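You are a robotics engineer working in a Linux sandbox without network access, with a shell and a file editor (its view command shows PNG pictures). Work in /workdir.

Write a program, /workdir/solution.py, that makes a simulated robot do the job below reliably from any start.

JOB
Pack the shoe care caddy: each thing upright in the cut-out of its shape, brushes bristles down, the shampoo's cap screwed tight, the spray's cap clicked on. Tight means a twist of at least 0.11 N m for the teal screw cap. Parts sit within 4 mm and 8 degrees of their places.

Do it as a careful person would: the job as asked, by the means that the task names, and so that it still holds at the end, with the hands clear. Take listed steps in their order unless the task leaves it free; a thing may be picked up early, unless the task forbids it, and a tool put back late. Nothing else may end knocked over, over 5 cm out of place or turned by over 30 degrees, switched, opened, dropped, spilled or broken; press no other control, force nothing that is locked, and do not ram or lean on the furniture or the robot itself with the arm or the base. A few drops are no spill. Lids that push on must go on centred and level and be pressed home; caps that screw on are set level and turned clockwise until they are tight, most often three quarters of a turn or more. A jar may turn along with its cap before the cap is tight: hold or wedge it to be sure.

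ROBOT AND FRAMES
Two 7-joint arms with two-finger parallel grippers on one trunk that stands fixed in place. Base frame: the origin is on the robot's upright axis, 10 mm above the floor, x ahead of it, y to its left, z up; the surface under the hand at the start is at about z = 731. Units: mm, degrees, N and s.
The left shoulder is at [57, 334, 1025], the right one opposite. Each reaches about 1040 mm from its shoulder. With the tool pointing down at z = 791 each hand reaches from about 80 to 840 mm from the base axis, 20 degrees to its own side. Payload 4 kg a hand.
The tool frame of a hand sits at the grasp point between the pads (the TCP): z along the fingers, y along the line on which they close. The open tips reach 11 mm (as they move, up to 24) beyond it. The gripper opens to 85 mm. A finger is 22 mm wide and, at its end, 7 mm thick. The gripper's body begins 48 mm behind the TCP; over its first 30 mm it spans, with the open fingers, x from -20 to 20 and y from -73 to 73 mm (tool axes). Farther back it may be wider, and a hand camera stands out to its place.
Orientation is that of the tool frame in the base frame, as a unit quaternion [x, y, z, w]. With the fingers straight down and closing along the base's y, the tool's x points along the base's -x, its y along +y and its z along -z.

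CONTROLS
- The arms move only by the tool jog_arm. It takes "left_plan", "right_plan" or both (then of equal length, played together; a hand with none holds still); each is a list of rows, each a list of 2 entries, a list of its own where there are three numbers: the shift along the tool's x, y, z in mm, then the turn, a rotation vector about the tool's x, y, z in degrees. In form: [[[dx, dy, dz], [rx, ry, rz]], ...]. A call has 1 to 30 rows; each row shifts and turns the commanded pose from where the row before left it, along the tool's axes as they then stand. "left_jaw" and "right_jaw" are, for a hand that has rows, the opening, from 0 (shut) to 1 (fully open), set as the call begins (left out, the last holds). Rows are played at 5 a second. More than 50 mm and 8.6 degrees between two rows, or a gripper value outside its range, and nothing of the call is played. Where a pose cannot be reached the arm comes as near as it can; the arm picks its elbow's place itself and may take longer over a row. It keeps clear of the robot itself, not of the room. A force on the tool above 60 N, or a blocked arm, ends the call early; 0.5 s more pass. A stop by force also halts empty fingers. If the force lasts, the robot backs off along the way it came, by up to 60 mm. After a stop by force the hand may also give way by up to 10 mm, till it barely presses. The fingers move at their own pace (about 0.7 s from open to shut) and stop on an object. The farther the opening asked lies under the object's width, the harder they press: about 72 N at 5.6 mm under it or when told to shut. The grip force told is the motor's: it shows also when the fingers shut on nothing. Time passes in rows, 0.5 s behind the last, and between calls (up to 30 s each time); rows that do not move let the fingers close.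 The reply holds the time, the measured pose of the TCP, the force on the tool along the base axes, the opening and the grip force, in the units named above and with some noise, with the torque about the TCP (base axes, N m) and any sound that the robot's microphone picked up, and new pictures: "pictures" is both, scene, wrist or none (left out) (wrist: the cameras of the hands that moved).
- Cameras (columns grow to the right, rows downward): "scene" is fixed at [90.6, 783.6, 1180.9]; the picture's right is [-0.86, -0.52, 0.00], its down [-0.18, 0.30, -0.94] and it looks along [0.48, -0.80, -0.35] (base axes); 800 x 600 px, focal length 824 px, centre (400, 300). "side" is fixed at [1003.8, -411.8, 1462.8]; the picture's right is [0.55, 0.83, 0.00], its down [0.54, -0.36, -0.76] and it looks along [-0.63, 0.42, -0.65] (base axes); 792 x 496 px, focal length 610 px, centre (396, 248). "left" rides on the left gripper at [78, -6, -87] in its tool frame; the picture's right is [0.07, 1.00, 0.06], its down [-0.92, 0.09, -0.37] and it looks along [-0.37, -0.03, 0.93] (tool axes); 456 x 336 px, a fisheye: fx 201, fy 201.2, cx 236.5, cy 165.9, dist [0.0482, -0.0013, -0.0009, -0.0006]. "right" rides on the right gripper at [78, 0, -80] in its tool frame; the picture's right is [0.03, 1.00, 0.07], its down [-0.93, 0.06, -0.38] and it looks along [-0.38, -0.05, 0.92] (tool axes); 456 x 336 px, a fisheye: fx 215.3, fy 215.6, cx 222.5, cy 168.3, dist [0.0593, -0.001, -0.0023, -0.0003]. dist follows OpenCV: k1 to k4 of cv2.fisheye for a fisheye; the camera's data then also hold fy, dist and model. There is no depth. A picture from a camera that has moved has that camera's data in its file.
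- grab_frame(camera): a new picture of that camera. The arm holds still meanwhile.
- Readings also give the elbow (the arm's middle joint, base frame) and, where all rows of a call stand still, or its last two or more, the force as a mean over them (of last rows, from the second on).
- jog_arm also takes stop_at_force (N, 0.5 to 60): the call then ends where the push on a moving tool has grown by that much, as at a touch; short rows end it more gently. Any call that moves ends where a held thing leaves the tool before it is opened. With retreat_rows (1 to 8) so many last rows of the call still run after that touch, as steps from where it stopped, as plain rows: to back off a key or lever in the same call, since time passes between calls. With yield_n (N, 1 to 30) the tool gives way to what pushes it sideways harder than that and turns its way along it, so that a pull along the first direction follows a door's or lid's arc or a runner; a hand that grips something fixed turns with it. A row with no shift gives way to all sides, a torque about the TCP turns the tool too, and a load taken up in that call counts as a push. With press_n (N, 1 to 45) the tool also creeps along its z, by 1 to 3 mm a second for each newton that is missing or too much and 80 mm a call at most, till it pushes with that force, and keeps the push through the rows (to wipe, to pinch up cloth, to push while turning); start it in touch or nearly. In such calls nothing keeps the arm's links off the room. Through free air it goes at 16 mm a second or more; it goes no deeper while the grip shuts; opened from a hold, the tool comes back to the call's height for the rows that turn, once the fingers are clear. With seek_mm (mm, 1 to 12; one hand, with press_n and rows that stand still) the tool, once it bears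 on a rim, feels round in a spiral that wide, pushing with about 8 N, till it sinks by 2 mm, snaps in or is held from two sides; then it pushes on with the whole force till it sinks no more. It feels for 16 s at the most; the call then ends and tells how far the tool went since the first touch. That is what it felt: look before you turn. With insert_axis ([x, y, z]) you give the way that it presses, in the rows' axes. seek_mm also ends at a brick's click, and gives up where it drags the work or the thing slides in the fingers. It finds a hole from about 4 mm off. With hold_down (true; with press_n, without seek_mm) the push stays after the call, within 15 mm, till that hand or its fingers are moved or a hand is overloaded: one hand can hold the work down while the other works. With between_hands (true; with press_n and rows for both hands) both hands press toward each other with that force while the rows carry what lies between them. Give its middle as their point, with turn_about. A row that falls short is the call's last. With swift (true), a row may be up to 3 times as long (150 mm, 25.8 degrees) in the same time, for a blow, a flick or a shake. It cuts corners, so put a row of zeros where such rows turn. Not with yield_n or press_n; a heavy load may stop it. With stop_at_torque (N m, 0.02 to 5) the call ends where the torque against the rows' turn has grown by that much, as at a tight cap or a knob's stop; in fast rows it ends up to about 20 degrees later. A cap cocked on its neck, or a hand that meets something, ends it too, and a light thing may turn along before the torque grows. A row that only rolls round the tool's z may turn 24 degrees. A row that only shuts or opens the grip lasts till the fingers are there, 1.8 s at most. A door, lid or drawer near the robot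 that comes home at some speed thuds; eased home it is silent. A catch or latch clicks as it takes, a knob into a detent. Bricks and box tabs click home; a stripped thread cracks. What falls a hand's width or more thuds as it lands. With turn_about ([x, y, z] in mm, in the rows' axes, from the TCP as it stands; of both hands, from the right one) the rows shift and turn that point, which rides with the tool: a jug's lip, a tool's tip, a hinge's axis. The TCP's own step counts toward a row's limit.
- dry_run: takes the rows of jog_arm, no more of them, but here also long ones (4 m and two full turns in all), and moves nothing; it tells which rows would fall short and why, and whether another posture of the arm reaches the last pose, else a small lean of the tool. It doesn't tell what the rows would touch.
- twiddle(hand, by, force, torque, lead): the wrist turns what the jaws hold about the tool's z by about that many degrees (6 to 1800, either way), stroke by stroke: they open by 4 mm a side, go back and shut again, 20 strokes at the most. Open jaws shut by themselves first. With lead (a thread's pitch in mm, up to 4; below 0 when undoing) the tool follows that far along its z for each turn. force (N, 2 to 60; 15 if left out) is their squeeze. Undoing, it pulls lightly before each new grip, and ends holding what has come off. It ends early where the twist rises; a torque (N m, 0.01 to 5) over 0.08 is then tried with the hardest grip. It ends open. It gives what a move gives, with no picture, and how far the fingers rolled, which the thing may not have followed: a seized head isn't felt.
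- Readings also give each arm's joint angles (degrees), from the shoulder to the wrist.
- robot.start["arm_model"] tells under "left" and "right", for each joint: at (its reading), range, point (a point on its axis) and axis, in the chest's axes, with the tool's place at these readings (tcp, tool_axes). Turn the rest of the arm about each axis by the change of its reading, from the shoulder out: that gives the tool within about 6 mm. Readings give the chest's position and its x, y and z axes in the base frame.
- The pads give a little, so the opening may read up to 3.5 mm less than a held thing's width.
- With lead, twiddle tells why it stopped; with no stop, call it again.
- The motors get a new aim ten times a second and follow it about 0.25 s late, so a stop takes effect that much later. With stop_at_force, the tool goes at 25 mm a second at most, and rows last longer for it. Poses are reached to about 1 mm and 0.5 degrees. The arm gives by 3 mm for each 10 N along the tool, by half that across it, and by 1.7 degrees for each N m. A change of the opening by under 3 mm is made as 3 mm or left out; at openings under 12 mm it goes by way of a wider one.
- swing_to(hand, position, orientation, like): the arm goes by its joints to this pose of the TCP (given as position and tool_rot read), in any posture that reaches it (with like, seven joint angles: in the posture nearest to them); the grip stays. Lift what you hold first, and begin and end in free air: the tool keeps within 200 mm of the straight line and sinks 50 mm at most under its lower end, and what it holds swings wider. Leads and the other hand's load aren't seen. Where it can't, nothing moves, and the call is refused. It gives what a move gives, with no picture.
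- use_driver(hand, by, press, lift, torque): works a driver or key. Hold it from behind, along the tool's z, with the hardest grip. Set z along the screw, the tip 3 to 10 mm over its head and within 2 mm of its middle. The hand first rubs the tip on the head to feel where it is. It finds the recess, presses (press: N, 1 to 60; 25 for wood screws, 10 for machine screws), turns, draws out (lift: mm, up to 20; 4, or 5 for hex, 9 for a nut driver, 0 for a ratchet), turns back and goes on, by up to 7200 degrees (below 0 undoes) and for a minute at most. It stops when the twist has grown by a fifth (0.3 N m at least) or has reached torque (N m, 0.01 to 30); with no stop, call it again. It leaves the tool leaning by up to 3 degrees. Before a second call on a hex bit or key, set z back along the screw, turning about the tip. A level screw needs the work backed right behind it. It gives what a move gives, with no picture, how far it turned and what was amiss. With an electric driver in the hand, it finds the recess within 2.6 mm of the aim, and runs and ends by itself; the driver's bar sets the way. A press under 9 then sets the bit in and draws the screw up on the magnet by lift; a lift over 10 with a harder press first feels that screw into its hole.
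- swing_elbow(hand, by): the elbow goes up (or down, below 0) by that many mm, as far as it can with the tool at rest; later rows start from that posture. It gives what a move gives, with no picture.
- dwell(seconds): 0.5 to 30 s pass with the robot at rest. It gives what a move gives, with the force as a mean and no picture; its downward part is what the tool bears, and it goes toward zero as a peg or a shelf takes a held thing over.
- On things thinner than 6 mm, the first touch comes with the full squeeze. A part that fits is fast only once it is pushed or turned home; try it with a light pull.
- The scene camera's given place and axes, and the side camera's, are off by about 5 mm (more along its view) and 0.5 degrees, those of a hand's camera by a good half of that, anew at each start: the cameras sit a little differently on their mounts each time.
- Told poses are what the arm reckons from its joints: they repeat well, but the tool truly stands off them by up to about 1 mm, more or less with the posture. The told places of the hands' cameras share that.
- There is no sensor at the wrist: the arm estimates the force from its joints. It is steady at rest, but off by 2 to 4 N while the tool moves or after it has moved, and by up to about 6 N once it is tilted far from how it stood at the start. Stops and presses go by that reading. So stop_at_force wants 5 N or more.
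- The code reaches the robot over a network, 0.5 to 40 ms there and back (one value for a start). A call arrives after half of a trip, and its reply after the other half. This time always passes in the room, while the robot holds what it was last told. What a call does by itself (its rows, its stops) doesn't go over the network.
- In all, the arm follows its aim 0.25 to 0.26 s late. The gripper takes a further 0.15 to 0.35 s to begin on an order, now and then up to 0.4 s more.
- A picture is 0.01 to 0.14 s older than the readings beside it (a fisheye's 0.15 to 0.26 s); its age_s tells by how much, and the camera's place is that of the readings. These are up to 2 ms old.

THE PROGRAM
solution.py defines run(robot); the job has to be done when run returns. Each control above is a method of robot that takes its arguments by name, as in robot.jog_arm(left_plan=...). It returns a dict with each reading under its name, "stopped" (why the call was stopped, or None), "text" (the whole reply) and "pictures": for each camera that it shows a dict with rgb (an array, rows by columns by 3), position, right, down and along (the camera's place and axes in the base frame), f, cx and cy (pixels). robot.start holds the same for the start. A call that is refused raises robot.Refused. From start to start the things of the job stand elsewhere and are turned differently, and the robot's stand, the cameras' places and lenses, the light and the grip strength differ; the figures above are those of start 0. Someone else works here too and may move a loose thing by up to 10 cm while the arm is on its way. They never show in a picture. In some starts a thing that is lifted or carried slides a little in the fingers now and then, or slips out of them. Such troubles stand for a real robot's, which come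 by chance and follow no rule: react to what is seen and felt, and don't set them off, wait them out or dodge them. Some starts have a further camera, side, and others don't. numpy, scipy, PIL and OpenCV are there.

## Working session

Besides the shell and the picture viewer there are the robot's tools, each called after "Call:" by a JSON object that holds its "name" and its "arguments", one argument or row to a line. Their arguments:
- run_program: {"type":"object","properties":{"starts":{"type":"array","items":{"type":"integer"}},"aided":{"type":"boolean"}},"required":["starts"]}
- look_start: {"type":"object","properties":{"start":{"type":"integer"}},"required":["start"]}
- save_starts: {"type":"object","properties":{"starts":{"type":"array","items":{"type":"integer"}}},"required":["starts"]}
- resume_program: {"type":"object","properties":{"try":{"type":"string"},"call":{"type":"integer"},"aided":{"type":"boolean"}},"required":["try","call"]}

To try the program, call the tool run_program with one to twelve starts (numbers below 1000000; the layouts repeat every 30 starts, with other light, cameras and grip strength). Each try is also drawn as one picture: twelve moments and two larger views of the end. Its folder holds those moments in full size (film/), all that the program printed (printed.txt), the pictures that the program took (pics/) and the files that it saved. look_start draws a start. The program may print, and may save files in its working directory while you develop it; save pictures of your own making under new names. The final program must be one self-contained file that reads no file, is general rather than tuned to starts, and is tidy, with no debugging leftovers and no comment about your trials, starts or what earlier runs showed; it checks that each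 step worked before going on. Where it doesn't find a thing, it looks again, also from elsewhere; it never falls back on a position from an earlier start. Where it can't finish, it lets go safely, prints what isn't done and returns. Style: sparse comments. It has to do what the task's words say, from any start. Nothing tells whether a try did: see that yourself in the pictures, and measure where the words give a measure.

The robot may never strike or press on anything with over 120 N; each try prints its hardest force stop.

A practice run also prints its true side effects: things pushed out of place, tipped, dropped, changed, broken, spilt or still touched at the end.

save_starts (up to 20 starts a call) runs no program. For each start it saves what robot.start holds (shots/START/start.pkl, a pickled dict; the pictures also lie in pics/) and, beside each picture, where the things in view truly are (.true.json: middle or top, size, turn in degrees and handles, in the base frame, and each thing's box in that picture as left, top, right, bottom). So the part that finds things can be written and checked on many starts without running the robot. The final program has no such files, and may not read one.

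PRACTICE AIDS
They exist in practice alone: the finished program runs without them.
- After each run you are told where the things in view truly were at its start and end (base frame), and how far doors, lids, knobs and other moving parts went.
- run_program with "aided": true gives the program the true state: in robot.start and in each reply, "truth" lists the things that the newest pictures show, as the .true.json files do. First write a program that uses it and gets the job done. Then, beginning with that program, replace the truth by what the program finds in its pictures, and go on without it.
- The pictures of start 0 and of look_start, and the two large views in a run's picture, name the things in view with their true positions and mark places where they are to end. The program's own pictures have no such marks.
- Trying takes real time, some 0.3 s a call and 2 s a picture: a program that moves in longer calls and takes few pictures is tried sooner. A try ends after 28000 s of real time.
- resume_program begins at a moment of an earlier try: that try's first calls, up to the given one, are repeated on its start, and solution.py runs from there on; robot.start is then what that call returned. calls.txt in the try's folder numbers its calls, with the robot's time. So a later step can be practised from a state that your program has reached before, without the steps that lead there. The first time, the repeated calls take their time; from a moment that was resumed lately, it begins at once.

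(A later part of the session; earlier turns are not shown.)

```bash
cd /workdir && wc -l dev/m*.py solution.py && cat dev/m1_motion.py dev/m2_shapes.py
```

```text
   321 dev/m1_motion.py
   237 dev/m2_shapes.py
   279 dev/m3_vision.py
   310 dev/m4_things.py
   246 dev/m5_plan.py
   586 dev/m6_task.py
    11 dev/mont.py
   148 dev/motion.py
  2081 solution.py
  4219 total
"""Packs the shoe care caddy, finding everything with the two hand cameras."""
from contextlib import suppress
from dataclasses import dataclass
from functools import cached_property, lru_cache
from itertools import product

import cv2
import numpy as np
from scipy import fft, ndimage
from scipy.spatial import ConvexHull, cKDTree
from scipy.spatial.transform import Rotation

AHEAD, LEFT, UP = np.eye(3)
DOWN = np.diag([-1.0, 1.0, -1.0])
STILL = [[0.0, 0.0, 0.0], [0.0, 0.0, 0.0]]
OPEN = 85.0


class Setback(Exception):
    """A step did not work; the scene has to be looked at again."""


# ---------------------------------------------------------------- geometry

def norm(v):
    return np.linalg.norm(v, axis=-1)


def unit(v):
    v = np.asarray(v, float)
    return v / np.maximum(norm(v), 1e-9)[..., None]


def dot(a, b):
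    return (a * b).sum(-1)


def over(value, limit):
    return np.maximum(value - limit, 0)


def wrap(angle, period=360.0):
    return (angle + period / 2) % period - period / 2


def angle_between(a, b):
    return np.degrees(np.arccos(np.clip(dot(unit(a), unit(b)), -1, 1)))


def turn(vector):
    return Rotation.from_rotvec(np.array(vector, float), degrees=True).as_matrix()


def turn_of(R):
    return Rotation.from_matrix(R).as_rotvec(degrees=True)


def turn_between(A, B):
    return np.degrees(np.arccos(np.clip(((A * B).sum((-1, -2)) - 1) / 2, -1, 1)))


def rz(angle):
    c, s = np.cos(np.radians(angle)), np.sin(np.radians(angle))
    return np.array([[c, -s, 0], [s, c, 0], [0, 0, 1.0]])


def swing(a, b):
    """Rotation vector of the shortest turn from direction a to direction b."""
    return unit(np.cross(a, b)) * angle_between(a, b)


def heading(v):
    return np.degrees(np.arctan2(v[1], v[0]))


def lean_and_yaw(R):
    lean = swing(-UP, R[:, 2])
    return lean, heading(turn(-lean) @ -R[:, 0])


def at_height(xy, z):
    xy = np.asarray(xy, float)[..., :2]
    return np.concatenate([xy, np.broadcast_to(z, xy.shape[:-1])[..., None]], -1)


@dataclass
class Pose:
    p: np.ndarray
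    R: np.ndarray

    def __matmul__(self, other):
        return Pose(self.p + self.R @ other.p, self.R @ other.R)

    def __call__(self, points):
        return points @ self.R.T + self.p

    def __add__(self, shift):
        return Pose(self.p + shift, self.R)

    @property
    def inverse(self):
        return Pose(-self.p @ self.R, self.R.T)

    @property
    def tilt(self):
        return angle_between(self.R[:, 2], UP)

    def turned(self, vector, about):
        R = turn(vector)
        return Pose(about + R @ (self.p - about), R @ self.R)


def line(a, b, spin=None, step=45.0, twist=8.0):
    """Tool poses from a to b, one for each row; spin is the change of yaw on the way."""
    (lean_a, yaw_a), (lean_b, yaw_b) = lean_and_yaw(a.R), lean_and_yaw(b.R)
    spin = wrap(yaw_b - yaw_a) if spin is None else spin
    rows = max(norm(b.p - a.p) / step, (norm(lean_b - lean_a) + abs(spin)) / twist, 1)
    return [Pose(a.p + (b.p - a.p) * k, turn(lean_a + (lean_b - lean_a) * k) @ rz(yaw_a + spin * k) @ DOWN)
            for k in np.linspace(0, 1, int(np.ceil(rows)) + 1)[1:]]


# ---------------------------------------------------------------- robot

def tip_reach(opening):
    """How far the finger tips stand beyond the TCP; their linkage swings forward as they close."""
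    return np.sqrt(57.15 ** 2 - (opening / 2 - 4.9) ** 2) - 32.0


def box_points(x, y, z, gap):
    grid = np.stack(np.meshgrid(*[np.linspace(a, b, int(abs(b - a) / gap) + 2) for a, b in (x, y, z)]), -1)
    shell = np.ones(grid.shape[:3], bool)
    shell[1:-1, 1:-1, 1:-1] = False
    return grid[shell]


def finger_boxes(opening):
    half, tip = opening / 2, tip_reach(opening)
    boxes = [((-11, 11), (half, half + 8), (tip - 12, tip)),
             ((-11, 11), (half, half + 12), (tip - 28, tip - 12)),
             ((-13, 13), (half, half + 18), (tip - 40, tip - 28)),
             ((-19, 19), (half + 1, half + 33), (-55, tip - 40)),
             ((-20, 20), (0, 73), (-100, -52))]
    return [(x, (side * y[0], side * y[1]), z) for x, y, z in boxes for side in (1, -1)]


@lru_cache(maxsize=None)
def hand_points(opening):
    """Points on the gripper, its cameras and the wrist, in the tool frame."""
    boxes = finger_boxes(opening)
    parts = [box_points(*box, 8) for box in boxes[:6]] + [box_points(*box, 14) for box in boxes[6:]]
    parts += [box_points((62, 104), (-20, 20), (-112, -70), 14), box_points((-58, -36), (-18, 18), (-128, -86), 14),
              box_points((40, 88), (-52, 52), (-165, -130), 22)]
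    parts += [at_height(ellipse(44, 44, 14), z) for z in range(-100, -330, -28)]
    return np.concatenate(parts)


@lru_cache(maxsize=None)
def hand_outline():
    points = hand_points(OPEN)[hand_points(OPEN)[:, 2] > -170]
    return points[ConvexHull(points).vertices]


class Arm:
    def __init__(self, rig, side):
        self.rig, self.side = rig, side
        start = rig.robot.start
        model = {key: np.array(value, float) for key, value in start['arm_model'][side].items()}
        chest = Pose(np.array(start['chest position']), np.array(start['chest axes']).T)
        joints = chest(np.array([*model['point'][1::2], model['tcp']]))
        self.shoulder = joints[0]
        self.upper, self.fore, self.hand = norm(np.diff(joints, axis=0))
        self.roll_sense = -np.sign(dot(model['axis'][6], model['tool_axes'][2]))
        self.reach = self.upper + self.fore - 7
        self.aim, self.aim_known = self.pose, True
        self.camera = Camera(self.pose.inverse @ told_pose(start['pictures'][side]))
        self.hold = None

    def read(self, name):
        return np.array(self.rig.state[f'{self.side}_{name}'], float)

    @property
    def pose(self):
        return Pose(self.read('position'), Rotation.from_quat(self.read('tool_rot')).as_matrix())

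    @property
    def opening(self):
        return float(self.read('gripper_width'))

    def grips(self, width):
        return abs(self.opening - width) < 4.5 and self.read('grasp_force') > 2

    def look(self):
        picture = self.rig.call('grab_frame', camera=self.side)['pictures'][self.side]
        return View(self.camera, picture, self.pose, self.opening)

    def stretch(self, p, R):
        return p - R[..., 2] * self.hand - self.shoulder

    def top_elbow(self, span):
        length, out = norm(span), unit(span)
        run = (self.upper ** 2 - self.fore ** 2 + length ** 2) / (2 * length)
        rise = np.sqrt(np.maximum(self.upper ** 2 - run ** 2, 0))
        return out * run[..., None] + unit(UP - out * out[..., 2:]) * rise[..., None]

    def wrist_angles(self, p, R):
        """The forearm's twist, the wrist's bend and the hand's roll, with the elbow up."""
        span = self.stretch(p, R)
        forearm = span - self.top_elbow(span)
        twist = angle_between(np.cross(span, forearm), np.cross(forearm, R[..., 2]))
        roll = np.arctan2(dot(forearm, R[..., 1]), dot(forearm, R[..., 0]))
        return twist, angle_between(forearm, R[..., 2]), np.degrees(roll)

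    def strain(self, p, R):
        """Cost of holding the tool at these poses; infinite where the arm can't."""
        span, (twist, bend, roll) = self.stretch(p, R), np.abs(self.wrist_angles(p, R))
        length = norm(span)
        able = (length < self.reach) & (length > 300) & (norm(span[..., :2]) > 170)
        able &= (bend > 22) & (bend < 108) & (bend * np.cos(np.radians(twist)) > 14) & (roll < 158)
        elbow_out = dot(self.top_elbow(span)[..., :2], unit(span[..., :2]))
        cost = over(length, self.reach - 20) / 20 + over(roll, 130) / 40 + over(100, elbow_out) / 40
        return np.where(able, cost, np.inf)

    def crossing(self, p):
        """Cost of working on the other arm's side."""
        beyond = -np.sign(self.shoulder[1]) * p[..., 1]
        return np.where(beyond < 280, over(beyond, 0) / 300, np.inf)

    def within_reach(self, pose):
        """The pose, with the tool leant toward the shoulder as far as the arm's length asks for."""
        for _ in range(6):
            span = self.stretch(pose.p, pose.R)
            excess = norm(span) - self.reach - 2
            if excess < 0.05:
                break
            axis = np.cross(pose.R[:, 2], unit(span))
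            pose = pose.turned(unit(axis) * np.degrees(excess / self.hand / max(norm(axis), 0.5)), pose.p)
        return pose

    def spin_to(self, goal):
        """The change of yaw, the short or the long way round, that keeps the wrist off its stops."""
        short = wrap(lean_and_yaw(goal.R)[1] - lean_and_yaw(self.aim.R)[1])
        rolls = [self.wrist_angles(pose.p, pose.R)[2] for pose in line(self.aim, goal, short)]
        rolls = np.unwrap([self.roll_sense * self.read('joint angles')[6], *rolls], period=360)
        return short - 360 * np.round(rolls[-1] / 360)

    def raise_elbow(self):
        top = self.shoulder + self.top_elbow(self.stretch(self.aim.p, self.aim.R))
        sag = top[2] - self.read('elbow')[2]
        if sag > 15:
            self.rig.call('swing_elbow', hand=self.side, by=float(min(sag, 300)))
            self.aim = self.pose

    @property
    def twisted(self):
        joints = self.read('joint angles')
        return np.abs(joints[[0, 2, 4]]).max() > 105 or joints[5] < 0

    def untwist(self, pose):
        with suppress(self.rig.robot.Refused):
            self.rig.call('swing_to', hand=self.side, position=pose.p.tolist(), like=[0, 25, 0, 85, 0, 70, 0],
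                          orientation=Rotation.from_matrix(pose.R).as_quat().tolist())
        self.aim = self.pose

    def play(self, poses, jaw=None, rest=0, **options):
        rows, last = [], self.aim
        for pose in map(self.within_reach, poses):
            for part in line(last, pose, step=49, twist=8.5):
                step, last = last.inverse @ part, part
                rows.append([step.p.tolist(), turn_of(step.R).tolist()])
        rows += [STILL] * rest
        if jaw is not None:
            options[f'{self.side}_jaw'] = float(np.clip(jaw / OPEN, 0, 1))
        for first in range(0, len(rows), 30):
            reply = self.rig.call('jog_arm', **{f'{self.side}_plan': rows[first:first + 30]}, **options)
            if reply['stopped']:
                self.aim, self.aim_known = self.pose, True
                return reply
        # Rows start from the commanded pose, which is not told: it is tracked, and drawn toward the readings.
        miss, share = last.inverse @ self.pose, min(norm(rows).sum() / 12, 0.6)
        if share > 0.3 and not self.aim_known or norm(miss.p) > 2.5 or norm(turn_of(miss.R)) > 1.5:
            share, self.aim_known = 1.0, True
        self.aim = last @ Pose(miss.p * share, turn(turn_of(miss.R) * share))
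        self.aim_known &= 'press_n' not in options
        return reply

    def press(self, force, poses=(), rest=0, **options):
        """Pushes straight down with that force."""
        return self.play(poses, rest=rest, press_n=force, insert_axis=(-self.aim.R[2]).tolist(), **options)

    def move(self, goal, step=45.0, **options):
        return self.play(line(self.aim, goal, step=step), **options)

    def travel(self, goal, height, jaw=None):
        """Goes up to that height, across, and down to the goal."""
        self.raise_elbow()
        start, end = [Pose(at_height(pose.p, max(pose.p[2], height)), pose.R) for pose in (self.aim, goal)]
        spin = self.spin_to(end)
        return self.play(line(self.aim, start) + line(start, end, spin) + line(end, goal), jaw, rest=1)

    def set_jaw(self, opening):
        return self.play([], jaw=opening, rest=2)


class Rig:
    def __init__(self, robot):
        self.robot, self.state = robot, robot.start
        self.sounds = []
        self.arms = [Arm(self, side) for side in ('left', 'right')]

    def call(self, control, **arguments):
        reply = getattr(self.robot, control)(**arguments)
        if 'left_position' in reply:
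            self.state = reply
        self.sounds += [row for row in reply['text'].splitlines() if row.startswith('heard')]
        return reply

    def heard(self, sound):
        return any(sound in row for row in self.sounds)

    def other(self, arm):
        return self.arms[arm is self.arms[0]]


# ---------------------------------------------------------------- shapes

def ellipse(a, b, count=32):
    angles = np.arange(count) * 2 * np.pi / count
    return np.c_[a * np.cos(angles), b * np.sin(angles)]


def circle(radius):
    return ellipse(radius, radius)


def rectangle(a, b):
    return np.array([[a, b], [-a, b], [-a, -b], [a, -b]], float)


def rounded(a, b, radius):
    arcs = ellipse(radius, radius, 12)[(np.arange(4)[:, None] * 3 + np.arange(4)) % 12]
    return (rectangle(a - radius, b - radius)[:, None] + arcs).reshape(-1, 2)


def along(starts, ends, gap):
    """Evenly spread points on segments: the points, their segment and the length each stands for."""
    lengths = norm(ends - starts)
    counts = np.maximum(np.round(lengths / gap), 1).astype(int)
    index = np.repeat(np.arange(len(counts)), counts)
    share = (np.arange(len(index)) - (np.cumsum(counts) - counts)[index] + 0.5) / counts[index]
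    return starts[index] + (ends - starts)[index] * share[:, None], index, (lengths / counts)[index]


def rim_points(outline, gap):
    """Points along an outline and its outward normals there."""
    ends = np.roll(outline, -1, 0)
    points, index, _ = along(outline, ends, gap)
    return points, (unit(ends - outline)[:, ::-1] * [1, -1])[index]


def grown(outline, margin):
    after = unit(np.roll(outline, -1, 0) - outline)[:, ::-1] * [1, -1]
    before = np.roll(after, 1, 0)
    return outline + margin * (before + after) / (1 + dot(before, after))[:, None]


def prism(outline, bottom, top, colour):
    return [(bottom, outline, colour), (top, outline, colour)]


def mouth(radius):
    return [(at_height(np.concatenate([circle(radius * k)[::2] for k in (0.25, 0.5, 0.75, 1)]), 0), -UP)]


def lettering(half, bottom, top):
    patch = np.array(list(product([half], np.linspace(-0.7, 0.7, 10) * half, np.linspace(bottom, top, 14))))
    return [(patch @ rz(yaw).T, rz(yaw)[:, 0]) for yaw in (0, 90, 180, 270)]


@dataclass
class Kind:
    """A thing at the kit's nominal size.

    parts: convex stacks of rings (height, outline, colour of the surface from the ring on).
    symmetry: the turn about its axis that maps it on itself, 0 if it is round.
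    mark: the colours by which it is spotted, and their height on it.
    grips: (direction in which the jaws close, x and z of the point between the pads, cost).
    squeeze: how far the jaws are set under its width.
    uneven: patches (points, normal) whose pattern tells its two ends apart.
    flanks: the sides on which it may be laid down.
    """
    parts: list
    symmetry: int
    mark: tuple
    grips: list
    squeeze: float = 7.0
    uneven: list = ()
    flanks: tuple = (0,)

    @property
    def outline(self):
        return max((ring[1] for part in self.parts for ring in part), key=lambda o: np.ptp(o, axis=0).prod())


# Hue and its tolerance; saturation where the colour begins, is sure and ends; least and most brightness (foam: 1).
COLOURS = {
    'any': (0, 89, -9, -8, 9, -9, 9),
    'tan': (62, 8, 0.04, 0.10, 0.21, 0.3, 2.5),
    'brown': (46, 13, 0.02, 0.07, 0.27, 0.1, 1.1),
    'yellow': (78, 8, 0.06, 0.14, 0.32, 0.3, 2.5),
    'red': (29, 9, 0.06, 0.20, 1, 0.15, 2),
    'orange': (61, 13, 0.08, 0.19, 1, 0.1, 2.5),
    'label': (65, 25, -0.005, 0.012, 0.07, 0.4, 3),
    'teal': (-158, 10, 0.03, 0.11, 1, 0.1, 2),
    'white': (56, 15, -0.003, 0.012, 0.045, 0.42, 3),
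    'steel': (56, 15, -0.035, -0.01, 0.045, 0.3, 3),
    'gold': (80, 16, 0.03, 0.08, 0.3, 0.08, 2),
    'green': (155, 15, 0.02, 0.07, 0.3, 0.3, 1.6),
    'blue': (-117, 9, 0.05, 0.11, 1, 0.1, 1.5),
    'black': (-107, 45, -0.06, -0.03, 0.06, -1, 0.2),
    'bristle': (69, 20, 0, 0.03, 0.1, 0.03, 1.1),
}
COLOUR_TABLE = np.array(list(COLOURS.values()), np.float32)
COLOUR_INDEX = {name: i for i, name in enumerate(COLOURS)}
ANY, GROUND = COLOUR_INDEX['any'], -1

BLOCK, OVAL, BOTTLE = rounded(58.6, 15.5, 7.7), ellipse(40.3, 15.6), ellipse(25.7, 14.8)
WEDGE = np.array([[22.3, -11.6], [13.5, 11.6], [-13.5, 11.6], [-22.3, -11.6]])
KINDS = {
    'eraser': Kind(
        [prism(WEDGE, 0, 33.9, 'yellow')], 360, (['yellow'], 17),
        [(LEFT, 0, 25, 0), (-LEFT, 0, 25, 0), (UP, 0, 17, 2), (-UP, 0, 17, 2)], squeeze=5.0, flanks=(0, 1, 2)),
    'oval brush': Kind(
        [prism(OVAL, 19.6, 33.3, 'brown') + [(36, grown(OVAL, -2.7), 'brown')],
         prism(grown(OVAL, -3.4), 0, 19.6, 'bristle')], 180, (['brown'], 27),
        [(LEFT, 0, 27, 0), (AHEAD, 0, 26, 5), (UP, 22, 18, 2), (-UP, 22, 18, 2)], flanks=(1,)),
    'sole brush': Kind(
        [prism(BLOCK, 19.8, 34, 'tan') + [(36, grown(BLOCK, -2), 'tan')],
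         prism(grown(BLOCK, -5), 0, 19.8, 'black')], 180, (['tan'], 27),
        [(LEFT, 0, 28, 0), (LEFT, 22, 28, 2), (LEFT, -22, 28, 2), (UP, 22, 18, 2), (-UP, 22, 18, 2)], flanks=(1,)),
    'wax tin': Kind(
        [[(0, circle(25.7), 'gold'), (29.4, circle(26.7), 'gold'), (30.2, circle(25.9), 'gold'),
          (30.3, circle(21.8), 'green')]], 0, (['green', 'gold'], 15),
        [(LEFT, 0, 26, 0), (LEFT, 0, 14, 2)]),
    'whitener stick': Kind(
        [prism(ellipse(13.4, 13.4, 6) @ rz(30)[:2, :2], 0, 48.6, 'white'),
         prism(circle(10.9), 48.6, 78, 'teal')], 60, (['teal'], 64),
        [(AHEAD, 0, 41, 0), (LEFT, 0, 66, 4), (LEFT, 0, 36, 5)]),
    'lace packet': Kind(
        [prism(rectangle(16.6, 16.6), 0, 56.1, 'red')], 90, (['red'], 28),
        [(LEFT, 0, 42, 0), (LEFT, 0, 26, 1.5)], squeeze=2.3, uneven=lettering(16.6, 33, 51)),
    'shampoo': Kind(
        [[(0, BOTTLE, 'orange'), (21.7, BOTTLE, 'label'), (67.8, BOTTLE, 'orange'), (71.5, BOTTLE, 'orange'),
          (83, BOTTLE * 0.835, 'orange'), (87.1, BOTTLE * 0.62, 'orange')],
         prism(circle(8), 87.1, 100.2, 'orange')], 180, (['orange'], 80),
        [(LEFT, 0, 62, 0), (LEFT, 0, 32, 2), (AHEAD, 0, 62, 4), (AHEAD, 0, 32, 6)], flanks=(0, 1)),
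    'screw cap': Kind(
        [prism(circle(12.6), 0, 17, 'teal')], 0, (['teal'], 9),
        [(LEFT, 0, 11.5, 0), (LEFT, 0, 7, 2)], uneven=mouth(10)),
    'spray can': Kind(
        [[(0, circle(17.5), 'steel'), (1.5, circle(19.9), 'blue'), (86.1, circle(19.9), 'steel'),
          (92, circle(17), 'steel')],
         prism(circle(17), 92, 99.6, 'steel') + [(104.6, circle(7), 'steel')],
         prism(circle(5.6), 104.6, 115.3, 'white')], 0, (['blue'], 45),
        [(LEFT, 0, 75, 0), (LEFT, 0, 48, 2)]),
    'spray cap': Kind(
        [prism(circle(19.6), 0, 29, 'white')], 0, (['white'], 15),
        [(LEFT, 0, 18, 0), (LEFT, 0, 12, 2)], squeeze=2.0, uneven=mouth(16.5)),
}
HOSTS = {'screw cap': 'shampoo', 'spray cap': 'spray can'}
CAP_SEATS = {'screw cap': 88.0, 'spray cap': 91.0}
CAP_TRAVEL = {'screw cap': 6.0, 'spray cap': 4.5}
PITCH = 3.0
BOARD, CADDY_RIM, CADDY_FOAM = rectangle(390, 175), rectangle(140, 95), rectangle(131.8, 86.9)
RIM_TOP, FOAM_TOP, CUT_FLOOR, CUT_PLAY, BOARD_THICKNESS = 28.0, 26.0, 12.2, 1.0, 12.0


class Shape:
    def __init__(self, parts, scale):
        self.faces, self.colours, self.first, self.solids, edges = [], [], [], [], []
        for part in parts:
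            rings = [at_height(outline, z) * scale for z, outline, _ in part]
            count, base = len(rings[0]), len(self.faces)
            self.first.append(base)
            self.solids.append(np.concatenate(rings))
            self.faces += [rings[0][::-1], rings[-1]]
            self.colours += [part[0][2], part[-1][2]]
            for level, ring in enumerate(rings):
                band = base + 2 + level * count
                for i in range(count):
                    j, top = (i + 1) % count, level == len(rings) - 1
                    edges.append((ring[i], ring[j], band - count + i if level else base, base + 1 if top else band + i))
                    if not top:
                        self.faces.append(np.array([ring[i], ring[j], rings[level + 1][j], rings[level + 1][i]]))
                        self.colours.append(part[level][2])
                        edges.append((ring[j], rings[level + 1][j], band + i, band + j))
        self.colours = np.array([COLOUR_INDEX[name] for name in self.colours])
        self.middles = np.array([face.mean(0) for face in self.faces])
        areas = np.array([np.cross(face, np.roll(face, -1, 0)).sum(0) / 2 for face in self.faces])
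        self.normals = unit(areas)
        self.offsets = dot(self.normals, self.middles)
        starts, ends, *sides = map(np.array, zip(*edges))
        self.corners = np.unique(starts, axis=0)
        self.height = self.corners[:, 2].max()
        self.centre = UP * self.height / 2
        self.radius = norm(self.corners - self.centre).max()
        self.edge_points, index, self.edge_lengths = along(starts, ends, 3.0)
        self.edge_ways, self.edge_faces = unit(ends - starts)[index], np.array(sides).T[index]
        self.skin, self.skin_faces = self.scatter(norm(areas), 300)

    def scatter(self, areas, count):
        random = np.random.default_rng(0)
        faces = np.searchsorted(np.cumsum(areas) / areas.sum(), (np.arange(count) + 0.5) / count)
        points = []
        for face in faces:
            ring, (share, depth) = self.faces[face], random.random(2)
            i = random.integers(len(ring))
            rim = ring[i] * share + ring[i - 1] * (1 - share)
            points.append(self.middles[face] + (rim - self.middles[face]) * np.sqrt(depth))
        return np.array(points), faces

    def holds(self, points, margin):
        outside = np.maximum.reduceat(points @ self.normals.T - self.offsets, self.first, axis=1)
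        return outside.min(1) < margin

    def first_hit(self, eye, points, margin=-0.3):
        """The share of the way from the eye to each point at which the ray enters the shape."""
        rate = (points - eye) @ self.normals.T
        share = (self.offsets - self.normals @ eye + margin) / np.where(rate == 0, 1e-9, rate)
        enter = np.maximum.reduceat(np.where(rate < 0, share, 0), self.first, axis=1)
        leave = np.minimum.reduceat(np.where(rate >= 0, share, np.inf), self.first, axis=1)
        return np.where(enter < leave, enter, np.inf).min(1)

    def contour(self, eye):
        """Visible edges: points, outward normals across the view, colours on both sides, weights."""
        front = (self.normals @ eye > self.offsets)[self.edge_faces]
        faces = np.where(front[:, :1], self.edge_faces, self.edge_faces[:, ::-1])
        rim = front[:, 0] != front[:, 1]
        crease = dot(*self.normals[faces.T]) < 0.55
        keep = rim | front[:, 0] & (crease | np.not_equal(*self.colours[faces.T]))
        points, faces, rim = self.edge_points[keep], faces[keep], rim[keep]
        across = np.cross(self.edge_ways[keep], unit(points - eye))
        weights = norm(across) * self.edge_lengths[keep]
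        across = unit(across) * np.sign(dot(across, points - self.middles[faces[:, 0]]))[:, None]
        inner = self.colours[faces[:, 0]]
        outer = np.where(rim, GROUND, self.colours[faces[:, 1]])
        seen = np.ones(len(points), bool)
        if len(self.first) > 1:
            seen = self.first_hit(eye, points) > 1
            outer[rim & np.isfinite(self.first_hit(eye, points + 2 * across))] = ANY
        return points[seen], across[seen], inner[seen], outer[seen], weights[seen]

    def surface(self, eye):
        """Visible surface points, their colours and weights."""
        facing = dot(self.normals[self.skin_faces], unit(eye - self.skin))
        seen = facing > 0.15
        if len(self.first) > 1:
            seen[seen] = self.first_hit(eye, self.skin[seen]) > 1
        return self.skin[seen], self.colours[self.skin_faces[seen]], facing[seen]
```

```bash
cd /workdir && cat dev/m5_plan.py
```

```text
# ---------------------------------------------------------------- planning

JAW_ROOM = 14.0
MOST_LEAN = 58.0
EXTRA_STEP = 4.0
ROUND_STEP = 15
# Sideways margin, upward margin, and the cost of coming that near.
MARGINS = np.array([(2, 1.5, np.inf), (4, 2.3, 3), (10, 2.8, 1), (20, 3.2, 0.3)])
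TOOL_TURNS = np.array([turn(at_height(lean, 0)) @ rz(yaw) @ DOWN for yaw in range(0, 360, 30)
                       for lean in [(0, 0), *ellipse(15, 15, 8), *ellipse(30, 30, 8)]])


class Relief:
    """How high the room is at each place, leaving out some things, for each of the margins."""

    def __init__(self, scene, without=()):
        self.scene = scene
        heights = np.full((600, 900), scene.board.p[2] - BOARD_THICKNESS * scene.scale, np.float32)
        clutter = heights.copy()
        np.maximum.at(clutter, self.cells(scene.clutter), scene.clutter[:, 2] + 5)
        solids = [scene.board(at_height(rectangle(*scene.board_half), 0)),
                  scene.caddy.pose(at_height(CADDY_RIM, RIM_TOP - FOAM_TOP) * scene.scale),
                  scene.caddy.pose(at_height(CADDY_FOAM, 0) * scene.scale)]
        parts = [thing.pose(solid) for name, thing in scene.things.items() if name not in without
                 for solid in thing.shape.solids]
        for solid in solids + sorted(parts, key=lambda part: part[:, 2].max()):
            outline = cv2.convexHull(np.stack(self.cells(solid)[::-1], -1))
            cv2.fillConvexPoly(heights, outline, solid[:, 2].max())
        heights = np.maximum(heights, cv2.dilate(clutter, np.ones((5, 5))))
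        self.tops = np.stack([cv2.dilate(heights, cv2.getStructuringElement(cv2.MORPH_ELLIPSE, (int(wide) + 1,) * 2))
                              + np.float32(high) for wide, high, _ in MARGINS], -1)

    @staticmethod
    def cells(points):
        return (np.clip(points[..., 0] / 2 + 0.5, 0, 599).astype(np.int32),
                np.clip(points[..., 1] / 2 + 450.5, 0, 899).astype(np.int32))

    def depths(self, points):
        """How far the deepest of the points lies under the relief, for each of the margins."""
        return (self.tops[self.cells(points)] - points[..., 2:]).max(-2)

    def cost(self, points):
        """Cost of these points' nearness to what is known, and of their reach out over what is not."""
        beyond = self.scene.off_board(points) * (points[..., 2] < self.scene.board.p[2] + 300)
        return np.where(self.depths(points) > 0, MARGINS[:, 2], 0).sum(-1) + over(beyond.max(-1), 50) / 40

    def free_spots(self, count):
        points = Plan(self.scene.board, np.ceil(self.scene.board_half / 4).astype(int) + 4, 8.0).points
        free = (self.scene.off_board(points) < 0) & (self.depths(points[..., None, :])[..., 0] < 5)
        room, spots = ndimage.distance_transform_edt(free, 8.0), []
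        while len(spots) < count and room.max() > 35:
            spots.append(points.reshape(-1, 3)[room.argmax()])
            room[norm(points - spots[-1]) < 70] = 0
        return spots


@dataclass
class Grasp:
    """The tool's pose in the thing's frame."""
    pose: Pose
    width: float
    cost: float


@lru_cache(maxsize=None)
def gripping_hand(width):
    """The hand as it comes down around a thing, with its finger tips also where they are once shut."""
    tips = [box_points(*box, 8) for box in finger_boxes(width)[:2]]
    return np.concatenate([hand_points(min(width + JAW_ROOM, OPEN)), *tips])


@lru_cache(maxsize=None)
def grasps_of(name, scale):
    shape, grasps = shape_of(name, scale), []
    for across, x, z, cost in KINDS[name].grips:
        point = np.array([x, 0, z]) * scale
        width = shape.holds(point + np.arange(-45, 45, 0.1)[:, None] * across, 0).sum() * 0.1
        square = turn(swing(LEFT, across) if across[1] > -1 else 180 * UP) @ DOWN
        pad = np.array(list(product(np.arange(-9, 10), [width / 2], tip_reach(width) - np.arange(2, 30))))
        for lean, bite in product(range(-180, 180, 15), (8, 4, 0, -4)):
            R = turn(lean * across) @ square
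            pose = Pose(point - R[:, 2] * (tip_reach(width) - bite), R)
            touching = pad[shape.holds(pose(pad), 0.3) & shape.holds(pose(pad * [1, -1, 1]), 0.3)]
            if len(touching) and width < OPEN - 4 and pose.inverse(shape.corners)[:, 2].min() > -35:
                contact, depth = norm(np.ptp(touching, axis=0)), tip_reach(width) - touching[:, 2].min()
                if contact > 6 and depth > 5:
                    grasps.append(Grasp(pose, width, cost + (8 - bite) / 8 + over(12, contact) / 3 + over(9, depth) / 2))
    return grasps


def placed(points, p, R):
    return p[:, None] + points @ R.transpose(0, 2, 1)


def variants(name, pose):
    """The poses in which a thing looks the same; a round one starts with its y axis level."""
    symmetry = KINDS[name].symmetry
    first = heading(pose.R[2]) if not symmetry and 1 < pose.tilt < 179 else 0
    return [Pose(pose.p, pose.R @ rz(first + angle)) for angle in range(0, 360, symmetry or ROUND_STEP)]


@dataclass
class Move:
    """Who takes a thing how, and the variants of its pose that the grasp fits before and after."""
    cost: float
    arm: Arm
    grasp: Grasp
    start: Pose
    end: Pose


class Planner:
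    """Finds the cheapest way of one thing to a goal, with stops on the board where they are needed."""

    def __init__(self, scene, arms, name, grasps=None, without=None):
        self.scene, self.arms, self.name, self.without = scene, arms, name, [name, without]
        self.grasps, self.relief = grasps or grasps_of(name, scene.scale), Relief(scene, self.without)
        self.own = np.array([grasp.cost for grasp in self.grasps])
        self.onward, self.next = np.full((len(arms), len(self.grasps)), np.inf), {}

    def costs(self, pose, relief=None, easy_lean=30):
        """For each arm, grasp and variant of the thing's pose, the cost of having the hand there."""
        frames = np.array([variant.R for variant in variants(self.name, pose)])
        p = pose.p + np.array([frames @ grasp.pose.p for grasp in self.grasps])
        R = np.array([frames @ grasp.pose.R for grasp in self.grasps])
        lean, slant = angle_between(R[..., 2], -UP), np.abs(angle_between(R[..., 1], UP) - 90)
        costs = np.array([arm.strain(p, R) + arm.strain(p + 30 * UP, R) + arm.crossing(p)
                          + turn_between(R, arm.aim.R) / 900 for arm in self.arms])
        costs += np.where((lean < MOST_LEAN) & (slant < 31), (lean / easy_lean) ** 1.5 + (slant / 12) ** 2, np.inf)
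        widths = np.array([grasp.width for grasp in self.grasps])
        for width in set(widths):
            chosen = np.isfinite(costs).any(0) & (widths == width)[:, None]
            if chosen.any():
                costs[:, chosen] += (relief or self.relief).cost(placed(gripping_hand(width), p[chosen], R[chosen]))
        return costs

    def goal_costs(self, pose):
        return self.costs(pose, Relief(self.scene, [*self.without, HOSTS.get(self.name)]), easy_lean=11)

    def offer(self, pose, costs, further):
        """Makes this pose the next place for the holds that reach a goal cheapest by way of it."""
        total, poses = costs.min(2) + self.own + further, variants(self.name, pose)
        for hold in zip(*np.nonzero(total < self.onward)):
            self.onward[hold], self.next[hold] = total[hold], poses[costs[hold].argmin()]

    def stands(self, lying):
        """Poses in which the thing can be put down on free parts of the board."""
        kind, sides = KINDS[self.name], resting_sides(self.name)
        turns = [rz(yaw) for yaw in range(0, kind.symmetry or 1, 30)]
        if lying:
            turns += [rz(yaw) @ turn(swing(sides[2 + i], -UP)) for i in kind.flanks for yaw in range(0, 360, 45)]
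        for spot, R in product(self.relief.free_spots(12), turns):
            thing = Thing(self.name, self.scene.scale, Pose(spot, R))
            thing.pose += at_height(spot - thing.centre, spot[2] - thing.corners[:, 2].min())
            if self.scene.off_board(thing.corners).max() < -20 and self.relief.depths(thing.points + 5 * UP).max() < 0:
                yield thing.pose

    def add_goal(self):
        goal = self.scene.goal(self.name)
        self.offer(goal, self.goal_costs(goal), 0)
        return self

    def add_stands(self, start, most_tilt=180):
        """Makes any free place a goal, except where the thing is."""
        for pose in self.stands(start.tilt > 45):
            if norm(pose.p - start.p) > 40 and pose.tilt < most_tilt:
                self.offer(pose, self.costs(pose), norm(pose.p - start.p) / 200 + pose.tilt / 20)
        return self

    def add_stops(self, start):
        stops = [(pose, self.costs(pose)) for pose in self.stands(start.tilt > 45)]
        for _, (pose, costs) in product(range(3), stops):
            detour = (norm(pose.p - start.p) + norm(pose.p - self.scene.caddy.pose.p)) / 400
            self.offer(pose, costs, (costs.min(2) + self.onward).min() + EXTRA_STEP + detour)

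    def best_end(self):
        return self.next.get(np.unravel_index(self.onward.argmin(), self.onward.shape))

    def choose(self, start):
        costs = self.costs(start)
        if (costs.min(2) + self.onward).min() > self.onward.min() + EXTRA_STEP:
            self.add_stops(start)
        costs += self.onward[..., None]
        arm, grasp, variant = np.unravel_index(costs.argmin(), costs.shape)
        return Move(costs.min(), self.arms[arm], self.grasps[grasp], variants(self.name, start)[variant],
                    self.next.get((arm, grasp)))

    def stroke(self, pose, steps):
        """The cheapest hold on a round thing in its place, and how far it can be turned clockwise with it."""
        costs = self.goal_costs(pose) + self.own[:, None]
        worst = np.maximum.accumulate([np.roll(costs, step, 2) for step in range(max(steps) + 1)])
        costs = np.array([worst[step] + 30 / (step + 1) for step in steps])
        step, arm, grasp, variant = np.unravel_index(costs.argmin(), costs.shape)
        start = variants(self.name, pose)[variant]
        return Move(costs.min(), self.arms[arm], self.grasps[grasp], start, start), steps[step] * ROUND_STEP

    def meeting(self, arms, grasps, twin):
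        """The thing's pose in the air at which two hands can hold it, each leaning toward the other."""
        tools = grasps[0].pose, twin @ grasps[1].pose
        first, second = (tool.R[:, 2] for tool in tools)
        if not 80 < angle_between(first, second) < 110:
            return None
        down, across = unit(first + second), unit(second - first) * np.sign(arms[0].shoulder[1])
        pose = Pose(np.array([480, 0, self.scene.board.p[2] + 230]), np.array([np.cross(down, across), across, -down]))
        if any(np.isinf(arm.strain(pose(tool.p), pose.R @ tool.R)) for arm, tool in zip(arms, tools)):
            return None
        hands = [tool(gripping_hand(grasp.width)) for tool, grasp in zip(tools, grasps)]
        return None if cKDTree(hands[0]).count_neighbors(cKDTree(hands[1]), 11) else pose

    def handover(self, start):
        """The moves of a giving and a taking hand that bring the thing to a goal, if there are any."""
        gives = self.costs(start) + self.own[:, None]
        costs = gives.min(2)[:, :, None] + self.onward[::-1, None]
        for index in np.argsort(costs, None)[:np.isfinite(costs).sum()]:
            side, give, take = np.unravel_index(index, costs.shape)
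            arms, grasps = (self.arms[side], self.arms[1 - side]), (self.grasps[give], self.grasps[take])
            for twin in variants(self.name, Pose(np.zeros(3), np.eye(3))):
                if air := self.meeting(arms, grasps, twin):
                    start = variants(self.name, start)[gives[side, give].argmin()]
                    return (Move(0, arms[0], grasps[0], start, air),
                            Move(0, arms[1], grasps[1], air @ twin, self.next[1 - side, take]))
        return None

    def drag(self, thing):
        """The move of shut finger tips on the thing's top that draws it to where it can be gripped, if any does."""
        tops = thing.pose(thing.shape.skin[thing.shape.normals[thing.shape.skin_faces] @ thing.pose.R[2] > 0.9])
        tops = sorted(tops[~thing.hides(thing.centre + 900 * UP, tops)], key=lambda top: norm((top - thing.centre)[:2]))
        snags, tips, moves = (self.relief.depths(thing.points[:, None] + 4 * UP)[:, 0] > 0).mean(), [], []

        def hand_cost(arm, tool):
            return arm.strain(tool.p, tool.R) + arm.crossing(tool.p) + self.relief.cost(tool(hand_points(0)))

        for arm, top, R in product(self.arms, tops[:12], TOOL_TURNS):
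            tool = Pose(top - R[:, 2] * tip_reach(0), R)
            tips.append((hand_cost(arm, tool) + (180 - tool.tilt) / 15 + norm((top - thing.centre)[:2]) / 6, arm, tool))
        tips = sorted(tips, key=lambda tip: tip[0])[:20]
        for distance, way in product((20, 40, 60, 80, 110), at_height(ellipse(1, 1, 24), 0)):
            swept = thing.points + np.linspace(0, distance, 8)[:, None, None] * way
            if tips and (self.relief.depths(swept[..., None, :] + 4 * UP)[..., 0] > 0).mean(1).max() < snags + 0.08:
                end = thing.pose + distance * way
                grip = (self.costs(end) + self.own[:, None]).min() + distance / 40
                moves += [Move(cost + grip + hand_cost(arm, tool + distance * way), arm,
                               Grasp(thing.pose.inverse @ tool, 0.0, 0), thing.pose, end) for cost, arm, tool in tips]
        return min((move for move in moves if np.isfinite(move.cost)), key=lambda move: move.cost, default=None)
```

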